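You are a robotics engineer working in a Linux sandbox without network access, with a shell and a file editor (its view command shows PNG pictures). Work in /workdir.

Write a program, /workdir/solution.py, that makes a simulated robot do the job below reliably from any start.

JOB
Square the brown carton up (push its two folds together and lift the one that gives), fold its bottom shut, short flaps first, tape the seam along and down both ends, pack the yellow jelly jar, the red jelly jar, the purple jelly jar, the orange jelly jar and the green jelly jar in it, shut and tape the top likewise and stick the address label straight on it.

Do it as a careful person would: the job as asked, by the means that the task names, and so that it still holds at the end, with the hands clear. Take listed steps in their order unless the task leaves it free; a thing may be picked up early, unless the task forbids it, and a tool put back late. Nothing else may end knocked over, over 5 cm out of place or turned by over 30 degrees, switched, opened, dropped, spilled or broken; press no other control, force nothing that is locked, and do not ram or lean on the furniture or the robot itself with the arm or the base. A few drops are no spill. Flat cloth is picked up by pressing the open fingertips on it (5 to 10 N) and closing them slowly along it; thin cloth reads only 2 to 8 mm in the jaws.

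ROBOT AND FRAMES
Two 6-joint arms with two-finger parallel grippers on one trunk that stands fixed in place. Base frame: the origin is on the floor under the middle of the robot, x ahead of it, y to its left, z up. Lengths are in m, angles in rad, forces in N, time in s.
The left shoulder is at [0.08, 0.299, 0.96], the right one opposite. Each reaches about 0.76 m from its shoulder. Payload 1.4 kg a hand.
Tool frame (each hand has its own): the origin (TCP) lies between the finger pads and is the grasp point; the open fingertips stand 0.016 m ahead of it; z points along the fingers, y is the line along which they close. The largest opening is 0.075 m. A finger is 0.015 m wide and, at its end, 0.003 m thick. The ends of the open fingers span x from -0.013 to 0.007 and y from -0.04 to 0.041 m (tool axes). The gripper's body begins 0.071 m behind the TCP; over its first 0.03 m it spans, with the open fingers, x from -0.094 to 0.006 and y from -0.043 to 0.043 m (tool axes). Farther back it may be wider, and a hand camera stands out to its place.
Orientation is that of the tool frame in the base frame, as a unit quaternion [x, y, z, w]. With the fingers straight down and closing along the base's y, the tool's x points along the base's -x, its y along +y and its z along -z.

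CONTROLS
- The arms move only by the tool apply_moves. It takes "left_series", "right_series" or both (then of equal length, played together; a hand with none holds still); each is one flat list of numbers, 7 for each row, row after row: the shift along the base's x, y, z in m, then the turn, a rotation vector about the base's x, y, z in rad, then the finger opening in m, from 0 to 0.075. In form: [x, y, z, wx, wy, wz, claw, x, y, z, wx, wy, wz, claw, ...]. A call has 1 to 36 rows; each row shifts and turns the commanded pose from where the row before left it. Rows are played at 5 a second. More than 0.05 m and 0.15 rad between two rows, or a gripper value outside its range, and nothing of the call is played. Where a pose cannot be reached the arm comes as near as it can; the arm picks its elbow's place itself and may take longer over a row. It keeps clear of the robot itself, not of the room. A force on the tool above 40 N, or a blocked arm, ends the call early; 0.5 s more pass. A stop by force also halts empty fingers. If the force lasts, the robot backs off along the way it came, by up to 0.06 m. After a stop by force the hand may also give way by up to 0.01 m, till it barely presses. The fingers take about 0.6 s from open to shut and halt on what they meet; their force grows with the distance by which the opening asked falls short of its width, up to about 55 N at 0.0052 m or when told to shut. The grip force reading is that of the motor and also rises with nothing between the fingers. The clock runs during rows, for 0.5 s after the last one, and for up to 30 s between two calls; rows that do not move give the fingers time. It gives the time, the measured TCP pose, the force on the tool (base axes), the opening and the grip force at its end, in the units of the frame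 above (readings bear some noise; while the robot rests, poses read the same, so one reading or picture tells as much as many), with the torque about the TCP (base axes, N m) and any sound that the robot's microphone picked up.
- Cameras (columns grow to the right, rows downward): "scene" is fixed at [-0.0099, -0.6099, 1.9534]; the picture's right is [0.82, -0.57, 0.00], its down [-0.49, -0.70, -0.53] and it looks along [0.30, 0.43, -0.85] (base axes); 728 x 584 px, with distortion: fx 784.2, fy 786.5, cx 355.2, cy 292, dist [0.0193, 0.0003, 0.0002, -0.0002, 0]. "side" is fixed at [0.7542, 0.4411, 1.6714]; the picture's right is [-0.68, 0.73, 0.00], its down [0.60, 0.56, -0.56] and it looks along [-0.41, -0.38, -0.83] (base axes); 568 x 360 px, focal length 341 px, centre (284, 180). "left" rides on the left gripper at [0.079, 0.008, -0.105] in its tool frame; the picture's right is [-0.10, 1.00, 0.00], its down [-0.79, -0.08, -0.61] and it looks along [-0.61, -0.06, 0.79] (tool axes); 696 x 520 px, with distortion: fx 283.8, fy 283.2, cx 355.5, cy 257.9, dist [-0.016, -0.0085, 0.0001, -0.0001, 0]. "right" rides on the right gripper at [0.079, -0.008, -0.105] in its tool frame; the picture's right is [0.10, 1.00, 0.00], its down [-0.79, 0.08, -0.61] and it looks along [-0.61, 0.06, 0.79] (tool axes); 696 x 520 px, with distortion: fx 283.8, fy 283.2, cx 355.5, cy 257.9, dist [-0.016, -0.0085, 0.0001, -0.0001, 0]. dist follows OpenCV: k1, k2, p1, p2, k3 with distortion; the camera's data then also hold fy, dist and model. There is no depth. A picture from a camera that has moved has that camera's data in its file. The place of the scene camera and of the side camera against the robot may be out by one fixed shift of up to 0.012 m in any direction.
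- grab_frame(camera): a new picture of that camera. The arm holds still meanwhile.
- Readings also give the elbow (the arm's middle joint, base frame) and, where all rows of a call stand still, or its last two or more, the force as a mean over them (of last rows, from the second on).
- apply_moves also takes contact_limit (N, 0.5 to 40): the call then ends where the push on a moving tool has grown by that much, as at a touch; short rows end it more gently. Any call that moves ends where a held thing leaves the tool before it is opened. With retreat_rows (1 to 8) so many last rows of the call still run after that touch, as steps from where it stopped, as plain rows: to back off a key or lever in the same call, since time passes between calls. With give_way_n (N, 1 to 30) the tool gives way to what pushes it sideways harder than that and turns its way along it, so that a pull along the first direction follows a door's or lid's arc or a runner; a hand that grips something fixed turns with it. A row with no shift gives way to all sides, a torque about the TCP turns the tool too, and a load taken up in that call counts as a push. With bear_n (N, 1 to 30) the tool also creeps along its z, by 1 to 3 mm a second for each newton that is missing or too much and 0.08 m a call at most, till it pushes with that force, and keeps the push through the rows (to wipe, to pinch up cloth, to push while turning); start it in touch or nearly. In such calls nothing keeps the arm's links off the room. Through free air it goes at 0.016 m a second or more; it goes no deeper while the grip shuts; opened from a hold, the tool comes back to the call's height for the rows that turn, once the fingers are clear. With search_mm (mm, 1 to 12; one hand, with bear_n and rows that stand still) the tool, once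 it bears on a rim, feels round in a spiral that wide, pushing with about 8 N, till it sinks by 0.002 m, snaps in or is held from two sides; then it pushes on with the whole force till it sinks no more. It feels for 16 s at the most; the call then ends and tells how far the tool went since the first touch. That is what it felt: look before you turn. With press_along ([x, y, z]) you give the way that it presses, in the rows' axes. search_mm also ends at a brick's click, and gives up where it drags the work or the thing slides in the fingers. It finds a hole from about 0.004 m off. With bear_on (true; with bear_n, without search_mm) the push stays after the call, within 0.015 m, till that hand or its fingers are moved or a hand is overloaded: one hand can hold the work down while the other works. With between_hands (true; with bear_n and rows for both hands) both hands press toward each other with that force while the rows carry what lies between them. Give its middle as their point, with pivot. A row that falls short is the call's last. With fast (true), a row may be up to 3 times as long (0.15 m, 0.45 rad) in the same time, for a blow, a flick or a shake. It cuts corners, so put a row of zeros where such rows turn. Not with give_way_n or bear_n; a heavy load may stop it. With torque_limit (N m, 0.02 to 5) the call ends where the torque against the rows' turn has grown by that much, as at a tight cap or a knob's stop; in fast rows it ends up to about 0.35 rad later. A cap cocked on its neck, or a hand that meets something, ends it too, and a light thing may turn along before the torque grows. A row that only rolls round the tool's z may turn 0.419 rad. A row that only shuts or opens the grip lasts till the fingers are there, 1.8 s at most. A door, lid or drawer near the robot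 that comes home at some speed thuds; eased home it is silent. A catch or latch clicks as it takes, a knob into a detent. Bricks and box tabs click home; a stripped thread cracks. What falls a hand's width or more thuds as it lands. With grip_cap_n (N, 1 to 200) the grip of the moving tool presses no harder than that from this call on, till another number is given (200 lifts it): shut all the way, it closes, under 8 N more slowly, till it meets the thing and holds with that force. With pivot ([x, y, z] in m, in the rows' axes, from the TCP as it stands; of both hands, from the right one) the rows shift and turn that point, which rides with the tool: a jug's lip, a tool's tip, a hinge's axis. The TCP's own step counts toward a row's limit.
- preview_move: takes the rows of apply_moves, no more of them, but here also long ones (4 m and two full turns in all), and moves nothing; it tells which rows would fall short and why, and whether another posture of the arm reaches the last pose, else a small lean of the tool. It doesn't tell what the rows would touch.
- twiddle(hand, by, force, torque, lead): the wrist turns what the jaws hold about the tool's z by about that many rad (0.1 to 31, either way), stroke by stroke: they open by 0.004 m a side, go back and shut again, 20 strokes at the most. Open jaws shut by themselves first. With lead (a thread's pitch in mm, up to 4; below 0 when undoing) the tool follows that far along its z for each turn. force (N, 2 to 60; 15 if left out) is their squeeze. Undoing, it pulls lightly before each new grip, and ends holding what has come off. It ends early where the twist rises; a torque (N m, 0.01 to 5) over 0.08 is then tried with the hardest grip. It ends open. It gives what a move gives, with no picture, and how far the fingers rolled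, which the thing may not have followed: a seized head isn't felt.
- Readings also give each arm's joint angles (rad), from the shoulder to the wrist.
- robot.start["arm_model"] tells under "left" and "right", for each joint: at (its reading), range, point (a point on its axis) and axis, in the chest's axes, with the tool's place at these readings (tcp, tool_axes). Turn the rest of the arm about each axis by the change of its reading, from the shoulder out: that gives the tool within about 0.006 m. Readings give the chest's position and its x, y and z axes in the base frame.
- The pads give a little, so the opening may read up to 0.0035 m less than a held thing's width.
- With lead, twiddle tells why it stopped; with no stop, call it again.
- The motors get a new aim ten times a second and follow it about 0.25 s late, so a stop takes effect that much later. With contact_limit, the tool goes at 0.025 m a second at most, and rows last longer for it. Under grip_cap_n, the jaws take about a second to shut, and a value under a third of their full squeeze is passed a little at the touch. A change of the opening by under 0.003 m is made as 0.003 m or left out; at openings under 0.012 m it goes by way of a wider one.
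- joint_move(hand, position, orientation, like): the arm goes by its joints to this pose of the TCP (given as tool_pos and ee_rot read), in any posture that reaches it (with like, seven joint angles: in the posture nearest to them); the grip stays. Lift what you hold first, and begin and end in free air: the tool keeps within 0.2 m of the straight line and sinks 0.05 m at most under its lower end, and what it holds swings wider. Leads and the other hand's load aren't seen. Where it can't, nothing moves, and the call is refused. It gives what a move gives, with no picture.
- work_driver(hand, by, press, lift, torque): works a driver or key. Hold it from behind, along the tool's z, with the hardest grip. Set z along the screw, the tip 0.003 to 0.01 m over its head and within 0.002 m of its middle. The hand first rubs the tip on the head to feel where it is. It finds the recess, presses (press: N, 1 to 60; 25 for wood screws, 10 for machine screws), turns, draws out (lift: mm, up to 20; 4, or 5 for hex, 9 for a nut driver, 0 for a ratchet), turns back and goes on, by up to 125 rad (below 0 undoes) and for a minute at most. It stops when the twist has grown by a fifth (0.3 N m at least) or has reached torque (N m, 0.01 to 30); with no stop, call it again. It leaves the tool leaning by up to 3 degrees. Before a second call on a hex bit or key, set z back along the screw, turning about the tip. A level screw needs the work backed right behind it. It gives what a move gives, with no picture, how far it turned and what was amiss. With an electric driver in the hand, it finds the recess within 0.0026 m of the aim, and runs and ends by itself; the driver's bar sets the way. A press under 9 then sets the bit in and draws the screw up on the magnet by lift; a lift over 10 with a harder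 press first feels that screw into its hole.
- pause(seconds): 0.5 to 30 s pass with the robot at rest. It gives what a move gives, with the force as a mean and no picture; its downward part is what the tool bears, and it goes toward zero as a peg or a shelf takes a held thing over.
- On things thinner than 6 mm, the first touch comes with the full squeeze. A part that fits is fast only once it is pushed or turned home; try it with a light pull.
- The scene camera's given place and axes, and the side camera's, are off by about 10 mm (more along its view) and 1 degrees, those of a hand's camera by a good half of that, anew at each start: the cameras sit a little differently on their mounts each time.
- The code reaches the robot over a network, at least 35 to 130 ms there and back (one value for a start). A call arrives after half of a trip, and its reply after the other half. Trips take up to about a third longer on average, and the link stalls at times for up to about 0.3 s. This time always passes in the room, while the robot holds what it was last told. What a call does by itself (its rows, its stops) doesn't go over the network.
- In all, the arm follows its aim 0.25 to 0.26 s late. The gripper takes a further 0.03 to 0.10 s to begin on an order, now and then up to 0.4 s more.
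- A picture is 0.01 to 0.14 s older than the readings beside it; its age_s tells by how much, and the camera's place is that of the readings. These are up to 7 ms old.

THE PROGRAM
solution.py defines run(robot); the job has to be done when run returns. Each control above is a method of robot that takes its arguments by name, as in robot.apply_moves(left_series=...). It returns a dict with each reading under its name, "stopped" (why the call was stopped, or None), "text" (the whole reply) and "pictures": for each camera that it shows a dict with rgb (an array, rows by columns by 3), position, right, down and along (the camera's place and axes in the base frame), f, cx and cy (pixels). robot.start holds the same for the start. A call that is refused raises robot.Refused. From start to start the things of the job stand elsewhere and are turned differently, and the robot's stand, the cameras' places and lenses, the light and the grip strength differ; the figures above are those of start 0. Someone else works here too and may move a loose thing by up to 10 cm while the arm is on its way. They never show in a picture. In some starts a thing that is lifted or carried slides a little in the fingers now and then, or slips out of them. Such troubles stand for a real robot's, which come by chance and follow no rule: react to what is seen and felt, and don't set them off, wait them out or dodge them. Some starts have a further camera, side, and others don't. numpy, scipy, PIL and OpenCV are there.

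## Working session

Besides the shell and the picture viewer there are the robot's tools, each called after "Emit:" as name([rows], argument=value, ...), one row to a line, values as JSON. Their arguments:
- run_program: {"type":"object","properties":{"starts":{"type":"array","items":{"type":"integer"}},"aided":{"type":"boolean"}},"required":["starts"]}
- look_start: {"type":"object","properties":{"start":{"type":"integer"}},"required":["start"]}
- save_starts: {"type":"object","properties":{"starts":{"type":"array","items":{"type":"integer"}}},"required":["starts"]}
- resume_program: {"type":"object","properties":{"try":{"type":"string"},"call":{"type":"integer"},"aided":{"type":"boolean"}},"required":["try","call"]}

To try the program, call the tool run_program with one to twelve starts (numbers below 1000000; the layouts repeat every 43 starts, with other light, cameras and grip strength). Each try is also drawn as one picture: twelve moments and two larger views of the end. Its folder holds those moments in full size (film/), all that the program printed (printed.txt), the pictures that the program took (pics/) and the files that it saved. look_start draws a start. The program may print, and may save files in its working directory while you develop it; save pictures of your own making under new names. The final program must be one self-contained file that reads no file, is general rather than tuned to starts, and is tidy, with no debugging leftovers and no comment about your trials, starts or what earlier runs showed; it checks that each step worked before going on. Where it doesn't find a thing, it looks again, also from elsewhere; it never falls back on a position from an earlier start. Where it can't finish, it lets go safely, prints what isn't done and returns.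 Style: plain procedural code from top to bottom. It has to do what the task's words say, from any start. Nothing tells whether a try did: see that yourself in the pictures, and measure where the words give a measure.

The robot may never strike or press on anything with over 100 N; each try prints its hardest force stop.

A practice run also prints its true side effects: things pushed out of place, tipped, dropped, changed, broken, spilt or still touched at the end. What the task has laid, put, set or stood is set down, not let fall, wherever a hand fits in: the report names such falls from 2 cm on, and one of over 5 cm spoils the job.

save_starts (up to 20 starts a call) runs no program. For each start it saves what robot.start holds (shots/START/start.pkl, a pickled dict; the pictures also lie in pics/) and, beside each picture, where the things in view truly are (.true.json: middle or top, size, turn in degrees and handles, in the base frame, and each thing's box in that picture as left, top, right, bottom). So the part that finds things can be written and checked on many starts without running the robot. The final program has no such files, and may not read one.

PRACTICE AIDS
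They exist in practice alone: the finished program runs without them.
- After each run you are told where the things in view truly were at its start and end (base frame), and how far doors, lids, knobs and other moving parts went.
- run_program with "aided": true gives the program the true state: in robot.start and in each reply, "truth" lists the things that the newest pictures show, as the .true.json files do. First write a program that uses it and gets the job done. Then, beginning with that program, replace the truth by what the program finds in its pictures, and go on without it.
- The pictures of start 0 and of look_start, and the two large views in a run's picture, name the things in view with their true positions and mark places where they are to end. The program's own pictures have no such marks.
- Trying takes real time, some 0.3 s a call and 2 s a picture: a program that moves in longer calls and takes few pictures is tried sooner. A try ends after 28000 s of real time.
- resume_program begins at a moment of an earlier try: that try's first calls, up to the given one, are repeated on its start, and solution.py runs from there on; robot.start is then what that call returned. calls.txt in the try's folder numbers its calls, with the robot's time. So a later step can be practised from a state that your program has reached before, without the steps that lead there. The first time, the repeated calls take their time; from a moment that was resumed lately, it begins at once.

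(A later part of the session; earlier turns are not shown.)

```bash
cd /workdir && cat dev/lib.py dev/dry.py; cat dev/quick.py dev/allq.py; cat dev/sol.sh; cat build.py
```

```text
# dev harness: production parts + logging, resume, cached calibration
import inspect,glob,os,json,pickle,sys,hashlib,time
for _f in sorted(glob.glob('/workdir/src/*.py')): exec(compile(open(_f).read(),_f,'exec'))
from PIL import Image
np.set_printoptions(precision=3,suppress=True,linewidth=200)
L,R_=LEFT,RIGHT
class D: n=0; hist={}; tag=''; quiet=False
def log(*a):
    with open('log.txt','a') as f: print(*a,file=f)
def truth(name): return [t for t in S.reply.get('truth',[]) if t['name']==name]
def t2m(p): return S.t2m[0]@vec(*p)+S.t2m[1]
def tsum():
    o={''.join(w[0] for w in t['name'].split()[2:4]):t['now'] for t in S.reply.get('truth',[]) if 'now' in t}
    return ' '.join(f'{k}{v:.0f}' for k,v in sorted(o.items()) if k not in('bw','lw') and (abs(v)>2 or k=='rw'))
def cerr(b):
    "model minus truth: middle (mm, carton axes), yaw, skew, true tilt"
    t=truth('brown carton')
    if not t or not hasattr(S,'t2m') or 'centre' not in t[0]: return None
    c=t2m(t[0]['centre']); k=min((6,9),key=lambda k:np.linalg.norm(b.boxes[k][0]-c))
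    w={x['name'].split()[2]:x['now'] for x in S.reply['truth'] if x['name'].endswith(' wall')}
    sk=w.get('right',w.get('left',180-w.get('back',180-b.skew))); sk=sk if k==6 and (b.skew-90)*(sk-90)>-50 or b.skew<60 else 180-sk if b.under>45 else sk
    dy=(b.yaw-t[0]['yaw']-np.degrees(rotvec(S.t2m[0])[2])+90)%180-90; A=rot_z(-rad(dy))@b.axes
    mid=c+(1 if k==6 else -1)*A@vec(HALF_WIDTH*np.cos(rad(sk)),HALF_WIDTH*np.sin(rad(sk))+CARD/2,0)+A[:,2]*WALL/2
    return np.r_[(b.middle-mid)@b.axes*1000,dy,b.skew-sk,t[0]['tilt']]
def terr(b):
    e=cerr(b)
    return '' if e is None else f"err{e[:3].round().astype(int)} y{e[3]:.1f} s{e[4]:.0f} t{e[5]:.0f}".replace('[ ','[')
def herr(name,p,R):
    "model minus truth (mm, thing axes)"
    if not hasattr(S,'t2m'): return ''
    f=lambda x:str((x*1000).round().astype(int)).replace('[ ','[')
    if name==GUN:
        t=truth('red tape gun')
        if not t or 'handles' not in t[0]: return ''
        a,b=(vec(-.1383,.0499,0)-(t2m(t[0]['centre'])-p)@R),(vec(-.232,.033,0)-(t2m(t[0]['handles'][0])-p)@R)
        return 'h'+f(b)+'r'+f(b+(a-b)*2.5)
    t=truth('address label' if name==LABEL else 'jelly jar'); c=p+R@vec(0,0,0.0325*(name!=LABEL))
    return f(min(((c-t2m(x['centre']))@R for x in t if 'centre' in x),key=np.linalg.norm,default=0*EZ))
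def snap():
    D.hist[D.n]=pickle.dumps({k:v for k,v in vars(S).items() if k not in('robot','reply','views')})
    with open('hist.pkl','ab') as f: pickle.dump((D.n,D.hist[D.n]),f)
_call,_play,_look,_anchor=call,play,look,anchor
def call(name,**a):
    if name=='grab_frame' and S.swaying: call('pause',seconds=0.5)
    snap(); r=_call(name,**a); D.n+=1
    if name=='grab_frame':
        p=r['pictures'][a['camera']]; os.makedirs('my',exist_ok=True); Image.fromarray(p['rgb']).save(f"my/{D.n:03d}_{a['camera']}.png")
    return r
def show(hs,tag=''):
    r=S.reply; out=f"#{D.n} [{r['time_s']:.0f}] {tag} "
    for h in hs:
        p,R=where(h); c,Rc=S.aim[h][:2]
        out+=f"{h[0].upper()}{p} e{((p-c)*1000).round().astype(int)} r{np.degrees(np.linalg.norm(rotvec(R@Rc.T))):.0f} F{np.round(force(h)).astype(int)} o{opening(h)*1000:.0f} g{r[h+'_gripper_force']:.0f} "
    if r['stopped']: out+=' STOP '+str(r['stopped'])[:80]
    for k in r:
        if 'reach' in k or 'leant' in k or 'sound' in k or 'hear' in k: out+=f' {k[:60] if 'leant' in k else k[:24]}:{str(r[k])[:90]}'
    log(' '.join(out.split()).replace('[ ','['))
def caller(): return [f.function for f in inspect.stack(0)[2:] if f.function not in('move','move_both','push_with','shift','steer','<listcomp>')][0][:12]
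def play(rows):
    try: _play(rows)
    finally:
        pickle.dump((D.n,S.command,{k:v for k,v in S.reply.items() if k!='pictures'},caller()),open('replies.pkl','ab'))
        if not D.quiet or S.reply['stopped'] or any('reach' in k or 'leant' in k for k in S.reply): show(rows,caller())
def note(*a): log(f'{D.n}:',' '.join(' '.join(str(x.round(1) if isinstance(x,np.ndarray) and abs(x).max()>1 else x) for x in a).split()).replace('np.float64',''))
def look(hand,picture=None):
    v=_look(hand,picture)
    v['file']=os.path.abspath(f'my/{D.n:03d}_{hand}')
    if picture is None: pickle.dump({k:x for k,x in v.items() if k not in('rgb','smooth','free')},open(f"my/{D.n:03d}_{hand}.pkl",'wb'))
    return v
grab=look
def revive(V):
    S.held=getattr(S,'held',{h:balls() for h in HANDS})
    for i,v in enumerate(V):
        v['smooth']=cv2.GaussianBlur(v['rgb'].astype(np.float32),(0,0),0.7); v.setdefault('claw',0.075)
        if 'other arm' in v: v['arms']=v['other arm']
        if 'arms' not in v:
            o=V[i^1] if len(V)==20 else None; v['arms']=arm_balls(o['hand'],o['joints']+S.errors[o['hand']][:6],0.075) if o else balls()
        v['free']=free_pixels(v)
    return V
def lean(V): return [{k:x for k,x in v.items() if k not in('smooth','free')} for v in V]
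_follow=follow_carton
def follow_carton(views,box,*spread):
    t0=time.time(); b,sc=_follow(views,box,*spread)
    pickle.dump(([v['file'] for v in views],box,spread,b,S.reply.get('truth',[]),getattr(S,'t2m',None)),open(f'my/{D.n:03d}_track.pkl','wb'))
    note(f'see {sc:.2f} ({b.middle[0]:.3f},{b.middle[1]:.3f}) t{(b.table-S.table)*1000:.0f} y{b.yaw:.0f} s{b.skew:.0f}',b.flaps.round().astype(int),'|',terr(b),tsum())
    return b,sc
_calibrate=calibrate
def calibrate():
    f=S.cache
    if os.path.exists(f) and type(S.robot).__name__=='Fake':
        e,S.doubt,S.points,V=pickle.load(open(f,'rb')); S.errors.update(e); S.aim={h:(*where(h),WIDE,NO_PUSH) for h in HANDS}; return revive(V)
    V=_calibrate(); pickle.dump((S.errors,S.doubt,S.points,lean(V)),open('survey.pkl','wb')); return V
def init(robot,src=None,n=None):
    begin(robot); D.n=0; D.hist={}; D.quiet=True
    if src:
        src=glob.glob(f'/workdir/runs/{src}*')[0]; f=open(src+'/hist.pkl','rb')
        try:
            while 1: k,v=pickle.load(f); D.hist[k]=v
        except EOFError: pass
        with open('hist.pkl','wb') as g:
            for k in D.hist:
                if k<n: pickle.dump((k,D.hist[k]),g)
        vars(S).update(pickle.loads(D.hist[n])); S.trim={h:v.copy() for h,v in S.trim.items()}; D.n=n; S.grip=getattr(S,'grip',{h:None for h in HANDS}); return
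    fresh(robot); survey()
def fresh(robot):
    key=hashlib.md5(repr([robot.start['left_tool_pos'],robot.start['right_tool_pos'],robot.start['pictures']['left']['f']]).encode()).hexdigest()[:8]
    S.cache=f'/workdir/cache/{key}.pkl'; log(os.getcwd(),key)
_survey=survey
def survey():
    T0=S.robot.start.get('truth',[]); n0=note; sc=[]; globals()['note']=lambda *a:sc.append(a[1])
    try: _survey()
    finally: globals()['note']=n0; note('survey',*sc,np.degrees(S.errors[LEFT][:6]).round().astype(int),np.degrees(S.errors[RIGHT][:6]).round().astype(int))
    P=np.array([t['centre'] for t in T0 if t['name'] in('jelly jar','address label') and 'centre' in t])
    if len(P)>2:
        M=np.array([t.p+EZ*0.032*(n!=LABEL) for n,t in S.things.items() if n!=GUN]); Q=M[cdist(P,M).argmin(1)]
        a,b=P-P.mean(0),Q-Q.mean(0); A=rot_z(np.arctan2(np.cross(a,b)[:,2].sum(),(a*b)[:,:2].sum())); S.t2m=(A,Q.mean(0)-A@P.mean(0)); note('t2m resid',(np.linalg.norm(P@A.T+S.t2m[1]-Q,axis=1)*1000).round())
STEPS[0]=(STEPS[0][0],survey)
def print(*a,**k):
    import builtins,traceback
    if not k and sys._getframe(1).f_code.co_filename.startswith('/workdir/src'):
        e=sys.exc_info(); log(f'{D.n}: TROUBLE' if e[1] else f'{D.n}:',*a,' < '.join(f'{f.name}:{f.lineno}' for f in traceback.extract_tb(e[2])[::-1]) if e[1] else '')
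    builtins.print(*a,**k)
def job(robot,first=0,last=99):
    if first==0: begin(robot); D.n=0; D.hist={}; D.quiet=True; fresh(robot)
    for k,(title,*step) in list(enumerate(STEPS))[first:last]: note('STEP',k,title,round(S.reply['time_s']),round(time.time()-T00)); persist(*step)
    note('ALL DONE')
T00=time.time()
def tip(p,R,off=(0,0,0.016)): return np.array(p)-R@np.array(off)
T=0.7345
def main(f):
    def run(robot):
        try: f(robot)
        except BaseException:
            import traceback; e=sys.exc_info(); log('FAIL',repr(e[1])[:300],' < '.join(f'{f.name}:{f.lineno}' for f in traceback.extract_tb(e[2])[::-1]))
        finally: snap(); log('end',D.n,round(S.reply['time_s']))
    return run
def why(hand,ws,boxes=(),others=balls()):
    "per waypoint: reserve(joint) and least gaps in mm (ball index)"
    o=[]
    for w in ws:
        q,st=motor_angles(hand,*w[:2]); m=np.minimum(q-JOINT_LOW,JOINT_HIGH-q); g=pose_balls(hand,w); s=f'r{reserve(hand,*w[:2]):.2f}j{m.argmin() if m.min()<8*st else "S"}'
        for n,a in (('T',([slab(S.table)],balls())),('R',(ROBOT_BOXES,balls())),('B',(boxes,balls())),('O',([],others))):
            d=gaps(g,*a)
            if d.min()<0.02: k=(d/np.minimum(0.4*g[:,3],0.01)).argmin(); s+=f' {n}{d[k]*1000:.0f}#{k}'
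        o.append(s)
    return ' | '.join(o)
"dry run of solution.py on a kinematic stand-in: catches reach problems and typos"
import sys,os,pickle,glob,shutil,re
os.makedirs('/tmp/dry/my',exist_ok=True); os.chdir('/tmp/dry'); [os.remove(f) for f in glob.glob('*.*')]
sys.path.insert(0,'/workdir/dev'); import lib; from lib import *
class Fake:
    class Refused(Exception): pass
    def __init__(s,n):
        s.start=pickle.load(open(f'/workdir/shots/{n}/start.pkl','rb')); s.r=dict(s.start); s.t=0; s.pics=s.start['pictures']; s.r.pop('pictures'); s.r['truth']=[]; s.r['stopped']=None; s.r['heard']='rip snap'
    def sync(s):
        for h in HANDS:
            p,R=S.command[h]; q=inverse(h,p,R)[0]
            if S.aim[h][3].any() or S.load[h][0]: q=q-torques(h,q,S.aim[h][3])/STIFFNESS
            k=SIDE[h]; p,R=forward(h,q)
            s.r[h+'_joint angles']=[-k*q[0],q[1],0,q[2],q[3],k*q[4]+np.pi/2,-k*q[5]]; s.r[h+'_tool_pos']=p.tolist(); s.r[h+'_ee_rot']=Rotation.from_matrix(R).as_quat().tolist(); s.r[h+'_opening']=S.aim[h][2]; S.joints[h]=q
        S.reply=s.r
    def apply_moves(s,**k): s.r['time_s']+=0.5+max(len(v) for n,v in k.items() if 'series' in n)/35; return s.r
    def joint_move(s,**k): return s.r
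    def pause(s,**k): return s.r
    def grab_frame(s,camera): return {**s.r,'pictures':{camera:s.pics[camera]}}
F=Fake(os.environ.get("START",17)); _p=lib._play; W={}
def _play(rows,**k):
    fn=[f.function for f in inspect.stack(0)[2:] if f.function not in('move','move_both','push_with','shift','settle','play')][0]
    for h,v in rows.items():
        for i in list(range(0,len(v),3))+[len(v)-1]:
            o=rows[OTHER[h]][i] if OTHER[h] in rows else S.aim[OTHER[h]]; g=pose_balls(h,v[i])
            m=W.setdefault((fn,h[0]),[9]*4)
            for j,x in enumerate((reserve(h,*v[i][:2]),gaps(g,ROBOT_BOXES).min(),gaps(g,[],pose_balls(OTHER[h],o)).min(),gaps(g,thing_boxes()+(carton_boxes() if os.environ.get('CB') else [])).min())): m[j]=min(m[j],x)
    r=_p(rows,**k); F.sync(); return r
lib._play=_play; _i=lib.init
def init(*a,**k): _i(*a,**k); F.sync()
lib.init=init
lib._call=lambda name,**a: getattr(F,name)(**a)
lib.call=lib._call; lib.S.swaying=False; lib.snap=lambda:None
lib.follow_carton=lambda v,b,*a:(b,0.7+b.skew*1e-3); _pin=lib.pin_lip; lib.pin_lip=lambda *a:_pin(*a) or True
lib.see_carton=lambda *a,**k:0; lib.see_thing=lambda *a,**k:True; lib.tape_missing=lambda *a:False; lib.S.views=[]; lib.whiteness=lambda v,p,R:float(p[2]>0.83); lib.holds=lambda h,a,b:S.aim[h][2]<0.01 and (b>0.01 or sys._getframe(2).f_code.co_name not in ("busy","fold_shut","fold_short_flaps") or S.box.under<45 and (h==RIGHT or S.box.flaps[2]<5))
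def report(): return ' '.join(f"{f}.{h}[{'r%.2f '%m[0]*int(m[0]<0.15)}{'R%.0f '%(m[1]*1e3)*int(m[1]<0)}{'O%.0f '%(m[2]*1e3)*int(m[2]<0)}{'B%.0f'%(m[3]*1e3)*int(m[3]<0.003)}]" for (f,h),m in W.items() if m[0]<0.15 or min(m[1:3])<0 or m[3]<0.003)
if __name__=='__main__':
    g={}; exec(open(sys.argv[1] if len(sys.argv)>1 else '/workdir/solution.py').read(),g); g['run'](F)
    t=open('log.txt').read() if os.path.exists('log.txt') else ''
    print(t if os.environ.get('V') else '\n'.join([l for l in t.split('\n') if '!' in l or 'FAIL' in l or l[:3]=='end'][-6:])); print(report())
"teleporting stand-in: checks only the waypoints. quick(body) -> {function.hand: [reserve, robot gap, table gap, things gap]}"
import sys,os; os.makedirs('/tmp/dry/my',exist_ok=True); os.chdir('/tmp/dry')
sys.path.insert(0,'/workdir/dev'); import lib; from lib import *
class F: start=pickle.load(open('/workdir/shots/17/start.pkl','rb'))
W={}
def record(h,w,r):
    f=sys._getframe(2)
    while f.f_code.co_name in('move','move_both','push_with','shift','<listcomp>','together','ease','close','roll','fold','unfold','set_down','let_go_of_flap','pinch_flap','travel'): f=f.f_back
    g=pose_balls(h,w); m=W.setdefault(f.f_code.co_name[:14]+'.'+h[0],[9]*5)
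    for j,x in enumerate((r if r<-1e-6 else reserve(h,*w[:2]),gaps(g,ROBOT_BOXES).min(),gaps(g,[slab(S.table)]).min(),gaps(g,thing_boxes(*S.ignore)).min(),gaps(g,[],other_arm(h)).min())): m[j]=min(m[j],x)
def move_both(paths,speed=0,**k):
    for h,p in paths.items():
        for w in p:
            if w is not S.aim[h]: w0=w; w=lib.reachable(h,w); record(h,w,-np.linalg.norm(rotvec(w[1]@w0[1].T)))
            S.aim[h]=w
def travel(h,w,**k): move_both({h:[lib.reachable(h,w) if S.grip[h] and S.grip[h].name in JARS else w]})
no=lambda *a,**k:None; PIN_=set()
for k,v in dict(move_both=move_both,travel=travel,where=lambda h:S.aim[h][:2],settle=no,see_carton=lambda *a:0,note=no,holds=lambda *a:True,holds_flap=lambda h:h in PIN_,whiteness=lambda v,p,R:float(p[2]>0.83),tape_missing=lambda *a:False,see_thing=lambda *a:True,look=no,
                follow_carton=lambda v,b,*a:(b,0.7+b.skew*1e-3),tsum=no,herr=no,terr=no).items(): setattr(lib,k,v)
_pin=lib.pin_lip; lib.pin_lip=lambda *a:_pin(*a) or True
_where=where; _close,_letgo,_check=lib.close,lib.let_go_of_flap,lib.check_flap
def close(h):
    _close(h)
    if sys._getframe(1).f_code.co_name=='pinch_flap': PIN_.add(h)
lib.close=close; lib.let_go_of_flap=lambda h:(PIN_.discard(h),_letgo(h)); lib.check_flap=lambda h:PIN_.add(h); lib.miss=lambda *a:np.zeros(6); lib.force=lambda h:0*EZ; S.views=[]
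def reset(table=0.734):
    lib.where=_where; begin(F); lib.where=lambda h:S.aim[h][:2]; S.table=table; S.reply=dict(S.reply,heard='rip snap'); S.ignore=(); W.clear(); PIN_.clear()
    S.aim={h:(*rest_pose(h),WIDE,NO_PUSH) for h in HANDS}
def report(r=-0.04,R=-0.01,T=-0.002,B=0.0,O=-0.005):
    return ' '.join(f"{f}[{'r%.2f '%m[0]*int(m[0]<r)}{'R%.0f '%(m[1]*1e3)*int(m[1]<R)}{'T%.0f '%(m[2]*1e3)*int(m[2]<T)}{'B%.0f '%(m[3]*1e3)*int(m[3]<B)}{'O%.0f'%(m[4]*1e3)*int(m[4]<O and f[:5]!='hand_')}]".replace(' ]',']') for f,m in W.items() if m[0]<r or m[1]<R or m[2]<T or m[3]<B or m[4]<O and f[:5]!='hand_')
def run(code): exec(code,vars(lib))
"allq.py [layouts] : the whole job on the teleporting stand-in, for each layout"
from quick import *
from layouts import layout
lib.truth=lambda *a:[]
NAMES=pickle.load(open('/workdir/cache/jarnames.pk','rb'))
def setup(s):
    reset(); b,gun,l,J=layout(s); S.box=b
    S.things[GUN]=thing(GUN,*gun); S.things[LABEL]=thing(LABEL,vec(*l['centre'][:2],S.table+0.075),rot_z(rad(l['yaw']+90)))
    for n,xy in NAMES[s].items(): S.things[n]=thing(n,vec(*xy[:2],S.table),np.eye(3))
    S.ignore=(); S.reach={h:max(LEAST_TABLE[h],*(SIDE[h]*S.things[n].p[1] for n in JARS)) for h in HANDS}
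said=[]
lib.note=lambda *a:said.append(' '.join(str(np.round(x,2)) if not isinstance(x,str) else x for x in a)) if a[0] in('park','room','draw') or a[0]=='place' and a[1]<0.42 or a[0]=='slide' and (any(a[1]) or a[2]<0.5) else 0
if __name__=='__main__':
    body=os.environ.get('BODY') or 'for _t,_f,*_a in STEPS[1:]: _f(*_a)'
    for s in [int(a) for a in sys.argv[1:]] or range(43):
        said.clear(); t=time.time()
        try: setup(s); run(body); e=''
        except Exception as x:
            import traceback; e='FAIL '+repr(x)+traceback.extract_tb(x.__traceback__)[-1].name
        out=[x for x in report().replace('] ',']|').split('|') if x and not re.fullmatch(r'(take_gun|take_jar|put_gun_back|take_label|pack_jar|park_jar)\..\[(T-?\d+ ?)?(B-?\d+)?\]',x)] if (re:=__import__('re')) else 0
        print(s,'; '.join(said),e,' '.join(out),f'{time.time()-t:.0f}s',flush=True)
#!/bin/bash
# sol.sh 'body lines' : writes a dev solution.py
{ echo "import sys; sys.path.insert(0,'/workdir/dev')"; echo "from lib import *"; echo "@main"; echo "def run(robot):"; echo "$1" | sed 's/^/    /'; } > /workdir/solution.py
import glob,re,ast
s=''.join(open(f).read() for f in sorted(glob.glob('/workdir/src/*.py')))
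s=''.join(l for l in s.splitlines(True) if not l.lstrip().startswith('note('))
ast.parse(s); assert not re.search(r'\b(note|truth|tsum|herr|terr)\(',s)
open('/workdir/solution.py','w').write(s); print(len(s.splitlines()),'lines; longest',max(map(len,s.splitlines())))
t=ast.parse(s); names=[n.id for n in ast.walk(t) if isinstance(n,ast.Name) and isinstance(n.ctx,ast.Load)]
defs=[n.name for n in t.body if isinstance(n,ast.FunctionDef)]+[x.id for n in t.body if isinstance(n,ast.Assign) for tg in n.targets for x in ast.walk(tg) if isinstance(x,ast.Name)]
print('unused',[d for d in defs if d not in names],'twice',{d for d in defs if defs.count(d)>1})
```

```bash
cd /workdir && ls runs | tail -14; ls runs/125_start8* | head -20; grep -h -E "^[0-9]+: fold [23] " runs/125*/log.txt | cut -c1-100 | head -70
```

```text
124_start5
124_start8
125_start0
125_start1
125_start12
125_start19
125_start21
125_start29
125_start3
125_start35
125_start38
125_start5
125_start60
125_start8
calls.txt
film
film.png
hist.pkl
log.txt
my
pics
printed.txt
replies.pkl
solution.py
survey.pkl
186: fold 2 [ 2.1 -16.4 4.4] bb44 fb90 ft-3 lb90 rb90 rw89
200: fold 3 [69.5 18.4 6. ] bb90 fb90 lb90 rb90 rw88
214: fold 2 [-64.3 -4.5 5.3] bb90 fb90 lb90 rb90 rw88
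656: fold 3 [70.3 19.3 5. ] bt-8 fb90 ft90 lt90 rb90 rt90 rw88
706: fold 3 [71.3 19.2 5.3] fb90 ft90 lt90 rb90 rt90 rw88
750: fold 3 [71.5 17.8 5. ] fb90 ft90 lt90 rb90 rt90 rw88
766: fold 2 [ 2.2 -23.6 4.7] bb90 bt89 ft41 lt90 rb90 rt109 rw88
782: fold 2 [-61.5 -2. 3.9] bt90 ft40 lb90 lt90 rb90 rt109 rw88
250: fold 2 [ 1.8 -17.9 5.1] bb45 fb90 ft-3 lb90 rb90 rw88
264: fold 3 [71.1 15.6 5. ] bb90 fb90 lb90 rb90 rw88
281: fold 2 [-65.7 -4.3 5.2] bb90 fb90 lb90 rb90 rw88
794: fold 3 [72.8 16.4 4.8] bt-7 fb90 ft90 lt90 rb90 rt90 rw88
294: fold 2 [ 3. -16.4 3.5] bb45 fb90 ft-4 lb90 rb90 rw88
308: fold 3 [72.3 15.3 5. ] bb90 fb90 lb90 rb90 rw88
321: fold 2 [-64.1 -2.5 5.1] bb90 fb90 lb90 rb90 rw88
747: fold 3 [72.6 14.6 4.2] bt-8 fb90 ft90 lt90 rb90 rt90 rw88
795: fold 3 [69.2 16.6 4.3] bt-3 fb90 ft90 lt90 rb90 rt90 rw88
862: fold 3 [72.2 15.5 4.7] bt5 fb90 ft90 lt90 rb90 rt90 rw88
932: fold 3 [72.4 14.4 3.8] bt15 ft90 lt90 rb90 rt90 rw88
945: fold 2 [ -0.9 -17.9 2.1] bb90 bt90 ft90 lt90 rb90 rt90 rw88
958: fold 2 [-65.3 -3.5 3.2] bt90 ft90 lb90 lt90 rb90 rt90 rw88
247: fold 2 [ 1.6 -17.8 5.5] bb46 fb90 ft-6 lb90 rb90 rw89
261: fold 3 [70.7 18.4 5.2] bb90 fb90 lb90 rb90 rw89
274: fold 2 [-63.4 -4.2 7.5] bb90 fb90 lb90 rb90 rw89
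221: fold 2 [ -0.1 -17.2 5. ] bb44 fb90 lb90 rb90 rw88
236: fold 3 [69.4 17.6 7.5] bb90 fb90 lb90 rb90 rw88
254: fold 2 [-69.4 -3. 7.9] bb90 fb90 lb90 rb90 rw87
294: fold 3 [71.6 16.1 7. ] bb90 fb53 lb90 rb90 rw87
310: fold 2 [-69. -1.2 8.4] bb90 fb90 lb90 rb90 rw87
441: fold 3 [72. 17. 7.4] bb90 fb90 lb90 rb90 rw87
457: fold 2 [-70. -3.6 7.8] bb90 fb90 lb90 rb90 rw87
241: fold 2 [ 3.4 -16.9 3.1] bb44 fb90 ft-5 lb90 rb90 rw89
255: fold 3 [69.7 20. 5.5] bb90 fb90 lb90 rb90 rw88
270: fold 2 [-62.7 -4. 4.4] bb90 fb90 lb90 rb90 rw88
301: fold 2 [ 3.8 -16.3 6. ] bb44 fb90 ft-5 lb90 rb90 rw88
315: fold 3 [71.2 16.4 6. ] bb90 fb90 lb90 rb90 rw88
329: fold 2 [-62.3 -3.6 7.2] bb90 fb90 lb90 rb90 rw88
855: fold 3 [70.2 16.8 5.5] bt-8 fb90 ft90 lt90 rb90 rt90 rw88
311: fold 2 [ -2.2 -17. 5.2] bb44 fb90 ft-3 lb90 rb90 rw89
325: fold 3 [72. 14.5 6.1] bb90 fb90 lb90 rb90 rw89
338: fold 2 [-66.8 -1.1 7.5] bb90 fb90 lb90 rb90 rw89
764: fold 3 [71.3 15.3 5.3] bt-4 fb90 ft90 lt90 rb90 rt90 rw88
810: fold 3 [70.5 15.1 4.9] bb90 bt-3 fb90 ft90 lt90 rt90 rw88
886: fold 3 [69.1 17.1 5.1] bt11 fb90 ft90 lt90 rb90 rt90 rw88
902: fold 2 [ 0.2 -20.6 19.1] bb90 bt70 ft90 lt90 rb90 rt90 rw88
915: fold 2 [-64.8 -5. 24.7] bt70 ft90 lt90 rb90 rt90 rw88
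973: fold 3 [73. 16.7 5.6] bb90 bt44 fb90 ft90 rb90 rt90 rw88
984: fold 2 [-64.4 -2.4 5.7] bt90 ft90 lb90 lt90 rb90 rt90 rw88
197: fold 2 [ 2.6 -16.7 3.6] bb45 fb90 lb90 rb90 rw89
212: fold 3 [71.8 15.2 5.9] bb90 fb90 lb90 rb90 rw89
224: fold 2 [-63.4 -2.2 5. ] bb90 fb90 lb90 rb90 rw89
651: fold 3 [73.2 17.5 4.2] bb90 bt-8 fb90 ft90 lt90 rt90 rw88
699: fold 3 [71. 14.2 4.3] bt-6 fb90 ft90 lt90 rb90 rt90 rw88
174: fold 2 [ 2.7 -17.2 6.2] bb44 fb90 ft-4 lb90 rb90 rw88
190: fold 3 [69.5 16.7 9.5] bb90 fb90 lb90 rb90 rw88
203: fold 2 [-64.7 -3.8 7.2] bb90 fb90 lb90 rb90 rw88
199: fold 2 [ 2.7 -16.5 4.5] bb45 fb90 ft-4 lb90 rb90 rw89
213: fold 3 [72.3 17.9 5.6] bb90 fb90 lb90 rb90 rw89
228: fold 2 [-62.8 -4.1 5.3] bb90 fb90 lb90 rb90 rw89
698: fold 3 [70.4 14.2 4.2] bt-6 fb90 ft90 lt90 rb90 rt90 rw88
768: fold 3 [71.7 18.2 4.2] fb90 ft90 lt90 rb90 rt90 rw88
779: fold 2 [ -0.5 -17.2 4.6] bb90 bt87 ft40 lt89 rb90 rt108 rw88
792: fold 2 [-64. -3.1 5.4] bt88 ft41 lb90 lt90 rt109 rw88
889: fold 3 [70.5 18.4 5.7] bb90 bt53 fb90 ft90 rb90 rt90 rw88
900: fold 2 [-61.9 -2. 3.7] bt90 ft90 lb90 lt90 rb90 rt90 rw88
```

```bash
cd /workdir && cat dev/strips.py; for s in 8 0 3; do grep -h -E "^[0-9]+: (roll|tape)" runs/125_start${s}/log.txt runs/125_start${s}_*/log.txt 2>/dev/null| cut -c1-110 | head -32; echo; done
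```

```text
"strips.py RUN: per tape strip, the roller's measured place across the seam, its true sideways error, rips"
import sys,glob,re
for r in sorted(glob.glob(f'/workdir/runs/{sys.argv[1]}_*'),key=lambda x:int(x.split('start')[1])):
    cur=[]
    for l in list(open(r+'/log.txt'))+['0: end']:
        m=re.match(r'(\d+): roll \[ *(\S+) +(\S+) +(\S+?)\](?: h\[.*?\]r\[(\S+) (\S+) (\S+)\])?(?: err\[(\S+) (\S+) (\S+)\])?(.*)',l)
        if m: cur.append(m.groups()); continue
        if cur and not l.startswith('#'):
            e=[int(c[6]) for c in cur if c[6]]; side='R' if float(cur[0][1])>0 else 'L'
            print(r.split('start')[1],cur[0][0],side,' '.join(f"{float(c[2]):.0f}"+'*'*('rip' in c[-1])+'!'*('snap' in c[-1]) for c in cur[:-2]),'| z',e[:1],e[-1:],'y',cur[1][5],cur[-3][5],'box',cur[0][8],cur[-1][8], l.split(':')[1][:28].strip() if 'TROUBLE' in l else ''); cur=[]
        if ': tape left' in l or ': tape right' in l:
            v=[float(x) for x in re.findall(r'-?\d+\.?|nan',l.split('[')[1])]
            if any(x<8 for x in v): print('   ',l.strip())
238: tape gun 0.81 0.67
255: roll [125. 0. -48.] h[-2 -5 -2]r[-4 -5 -2] err[0 1 1] y0.5 s-1 t90
256: roll [125. 1. -35.] h[-5 -6 -2]r[-6 -6 -6] err[0 1 1] y0.5 s-1 t90 rip
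257: roll [127. 0. -7.] h[-2 -4 -2]r[-2 -5 -4] err[0 1 1] y0.5 s-1 t90 rip
258: roll [98. 2. 25.] h[-1 -4 -3]r[-1 -5 -2] err[0 1 1] y0.5 s-1 t90
260: roll [84. 4. 24.] h[-1 -3 -3]r[0 -3 -4] err[0 1 1] y0.5 s-1 t90
261: roll [91. -0. 17.] h[0 -4 -4]r[-1 -4 -3] err[0 1 1] y0.5 s-1 t90 snap, rip
262: roll [75. 2. 17.] h[0 -4 -3]r[2 -5 -3] err[0 1 1] y0.5 s-1 t90
263: roll [54. 3. 16.] h[1 -5 -3]r[2 -3 -2] err[0 1 1] y0.5 s-1 t90 rip
264: roll [33. 4. 18.] h[0 -4 -3]r[-1 -5 -3] err[0 1 1] y0.5 s-1 t90 rip
265: roll [12. 4. 17.] h[1 -4 -3]r[0 -4 -3] err[0 1 1] y0.5 s-1 t90 rip
266: roll [10. 3. 31.] h[-1 -4 -4]r[0 -3 -4] err[0 1 1] y0.5 s-1 t90
267: roll [ 60. -2. 117.] h[-6 -6 -4]r[-5 -4 -6] err[0 1 1] y0.5 s-1 t90 snap
294: roll [-127. 4. -40.] h[-8 0 3]r[-9 -3 3] err[-1 0 1] y0.6 s-1 t90
295: roll [-125. 1. -30.] h[-9 0 4]r[-7 -5 5] err[-1 0 1] y0.6 s-1 t90 rip
296: roll [-125. 3. -3.] h[-9 -1 4]r[-6 -8 4] err[-1 0 1] y0.6 s-1 t90 rip
297: roll [-96. 1. 32.] h[-10 1 3]r[-10 -6 5] err[-1 0 1] y0.6 s-1 t90
299: roll [-91. 11. 26.] h[-9 2 4]r[-8 -4 3] err[-1 0 1] y0.6 s-1 t90 rip
300: roll [-93. 9. 25.] h[-8 2 4]r[-8 -3 3] err[-1 0 1] y0.6 s-1 t90
301: roll [-84. 12. 25.] h[-8 2 3]r[-9 -3 4] err[-1 0 1] y0.6 s-1 t90
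306: roll [-43. 13. 25.] h[-9 0 3]r[-8 -2 2] err[-1 -1 1] y0.6 s-1 t90 rip
307: roll [-1. 14. 26.] h[-9 0 4]r[-8 -3 2] err[-1 -1 1] y0.6 s-1 t90 rip, rip
308: roll [43. 13. 26.] h[-9 1 3]r[-8 -4 1] err[-1 -1 1] y0.6 s-1 t90 rip
309: roll [51. -1. 29.] h[-11 1 3]r[-8 -3 3] err[-1 -1 1] y0.6 s-1 t90
310: roll [ 3. -0. 120.] h[-9 1 3]r[-9 -2 4] err[-1 -1 1] y0.6 s-1 t90 snap
336: tape left [nan nan nan nan nan nan nan nan]
336: tape right [nan nan nan nan nan nan nan nan]
802: tape gun 0.89 0.67
821: roll [127. -0. -46.] h[-2 -3 -1]r[-2 -1 0] err[1 -1 2] y1.2 s-1 t90
822: roll [126. 2. -31.] h[-4 -4 -1]r[-5 -5 -3] err[1 -1 2] y1.2 s-1 t90
823: roll [141. 1. -33.] h[-2 -2 -2]r[-3 -1 -2] err[1 -1 2] y1.2 s-1 t90
827: roll [126. -8. -47.] h[-1 -3 -1]r[-2 -1 0] err[1 -1 2] y1.2 s-1 t90

224: tape gun 0.81 0.71
242: roll [125. 0. -44.] h[3 -5 -1]r[2 -5 1] err[-1 -1 1] y-0.4 s0 t90
243: roll [124. -1. -33.] h[2 -6 -1]r[3 -4 0] err[-1 -1 1] y-0.4 s0 t90 rip
244: roll [126. -1. -5.] h[4 -6 -1]r[3 -6 1] err[-1 -1 1] y-0.4 s0 t90 rip
245: roll [96. 0. 28.] h[3 -6 -2]r[4 -5 0] err[-1 -1 1] y-0.4 s0 t90
247: roll [83. 0. 20.] h[4 -5 -3]r[4 -4 2] err[-1 -1 1] y-0.4 s0 t90
248: roll [93. 0. 15.] h[2 -6 -3]r[4 -3 -2] err[-1 -1 1] y-0.4 s0 t90 rip
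249: roll [77. 1. 14.] h[3 -6 -2]r[2 -4 -1] err[-1 -1 1] y-0.4 s0 t90 rip
250: roll [57. 1. 15.] h[3 -6 -2]r[3 -5 0] err[-1 -1 1] y-0.4 s0 t90 rip
251: roll [35. 1. 14.] h[4 -6 -2]r[3 -4 1] err[-1 -1 1] y-0.4 s0 t90 rip
252: roll [15. 2. 14.] h[3 -6 -3]r[4 -6 0] err[-1 -1 1] y-0.4 s0 t90 rip
253: roll [10. 2. 31.] h[4 -6 -3]r[5 -5 0] err[-1 -1 1] y-0.4 s0 t90 rip
254: roll [ 62. 2. 117.] h[5 -6 -3]r[5 -6 0] err[-1 -1 1] y-0.4 s0 t90 snap
281: roll [-127. 2. -43.] h[5 2 0]r[4 -3 -2] err[1 1 1] y0.6 s0 t90
282: roll [-124. 2. -32.] h[3 1 1]r[5 -5 -1] err[1 1 1] y0.6 s0 t90 rip
283: roll [-125. 3. -4.] h[3 0 1]r[6 -8 1] err[1 1 1] y0.6 s0 t90 rip
284: roll [-97. 1. 29.] h[3 3 2]r[5 -3 -1] err[1 1 1] y0.6 s0 t90
289: roll [-94. 4. 14.] h[4 2 1]r[5 -2 -3] err[1 1 1] y0.6 s0 t90 rip
290: roll [-97. -0. 13.] h[4 3 2]r[5 -3 -2] err[1 1 1] y0.6 s0 t90
291: roll [-87. 3. 14.] h[4 2 1]r[3 -2 1] err[1 1 1] y0.6 s0 t90 rip
296: roll [-46. 5. 14.] h[3 2 1]r[4 -3 -1] err[2 0 1] y0.6 s0 t90 rip
297: roll [-3. 6. 14.] h[3 2 1]r[3 -1 -1] err[2 0 1] y0.6 s0 t90 rip
298: roll [39. 5. 15.] h[3 2 1]r[4 -1 0] err[2 0 1] y0.6 s0 t90 rip, rip
299: roll [49. -1. 28.] h[2 1 1]r[2 -3 -2] err[2 0 1] y0.6 s0 t90
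300: roll [ -0. 0. 122.] h[2 4 2]r[3 -1 2] err[2 0 1] y0.6 s0 t90 snap
327: tape left [nan nan nan nan nan nan 9. 10.]
327: tape right [nan nan nan nan nan nan nan nan]
792: tape gun 0.82 0.69
809: roll [123. 1. -44.] h[2 -4 -5]r[2 -4 13] err[1 0 2] y0.6 s-1 t90
810: roll [124. 1. -29.] h[1 -5 -4]r[1 -4 11] err[1 0 2] y0.6 s-1 t90
811: roll [138. 2. -30.] h[2 -5 -4]r[3 -2 12] err[1 0 2] y0.6 s-1 t90
814: roll [123. -8. -45.] h[2 -4 -4]r[1 -4 14] err[1 0 2] y0.6 s-1 t90

280: tape gun 0.82 0.71
296: roll [124. 2. -44.] h[3 -5 -3]r[5 -4 1] err[-1 1 0] y0.3 s-0 t90
297: roll [123. 1. -32.] h[3 -4 -3]r[5 -5 2] err[-1 1 0] y0.3 s-0 t90 rip
298: roll [127. 3. -5.] h[4 -4 -4]r[5 -6 2] err[-1 1 0] y0.3 s-0 t90 rip
299: roll [96. 1. 27.] h[4 -4 -5]r[5 -5 1] err[-1 1 0] y0.3 s-0 t90
302: roll [86. 4. 20.] h[5 -4 -4]r[3 -4 0] err[-1 1 0] y0.3 s-0 t90
303: roll [93. 3. 16.] h[3 -5 -4]r[3 -5 0] err[-1 1 0] y0.3 s-0 t90 rip
304: roll [76. 4. 16.] h[3 -5 -4]r[2 -5 -1] err[-1 1 0] y0.3 s-0 t90 rip
305: roll [56. 3. 15.] h[3 -5 -4]r[3 -5 -1] err[-1 1 0] y0.3 s-0 t90 rip
306: roll [35. 5. 15.] h[4 -5 -4]r[3 -3 -3] err[-1 1 0] y0.3 s-0 t90 rip
307: roll [14. 4. 14.] h[4 -4 -4]r[3 -3 -2] err[-1 1 0] y0.3 s-0 t90 rip
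308: roll [10. 4. 29.] h[5 -4 -3]r[5 -4 0] err[-1 1 0] y0.3 s-0 t90
309: roll [ 61. 3. 118.] h[4 -5 -5]r[6 -4 -2] err[-1 1 0] y0.3 s-0 t90 snap
339: roll [-126. 1. -42.] h[4 1 -1]r[3 -4 -3] err[2 0 0] y0.5 s-0 t90
340: roll [-126. 2. -32.] h[3 0 1]r[5 -4 -1] err[2 0 0] y0.5 s-0 t90 rip
341: roll [-129. 2. -3.] h[3 1 0]r[5 -3 -2] err[2 0 0] y0.5 s-0 t90 rip
342: roll [-100. 1. 30.] h[3 1 0]r[4 -3 -2] err[2 0 0] y0.5 s-0 t90
344: roll [-95. 6. 14.] h[4 1 0]r[5 -3 -2] err[2 0 0] y0.5 s-0 t90
345: roll [-96. 4. 14.] h[3 1 0]r[2 0 -2] err[2 0 0] y0.5 s-0 t90 rip
346: roll [-85. 6. 14.] h[3 1 0]r[4 -1 -2] err[2 0 0] y0.5 s-0 t90
351: roll [-44. 7. 14.] h[3 0 1]r[4 0 -3] err[2 0 0] y0.5 s-0 t90 rip
352: roll [-2. 7. 14.] h[4 0 0]r[5 -2 -2] err[2 0 0] y0.5 s-0 t90 rip, rip
353: roll [42. 6. 14.] h[3 -1 1]r[3 -2 -1] err[2 0 0] y0.5 s-0 t90 rip
354: roll [52. -1. 31.] h[3 0 0]r[4 -3 -2] err[2 0 0] y0.5 s-0 t90
355: roll [ 3. 3. 123.] h[2 1 1]r[4 0 0] err[2 0 0] y0.5 s-0 t90 snap
382: tape left [nan nan nan nan nan nan nan nan]
382: tape right [nan nan nan nan nan nan nan nan]
```

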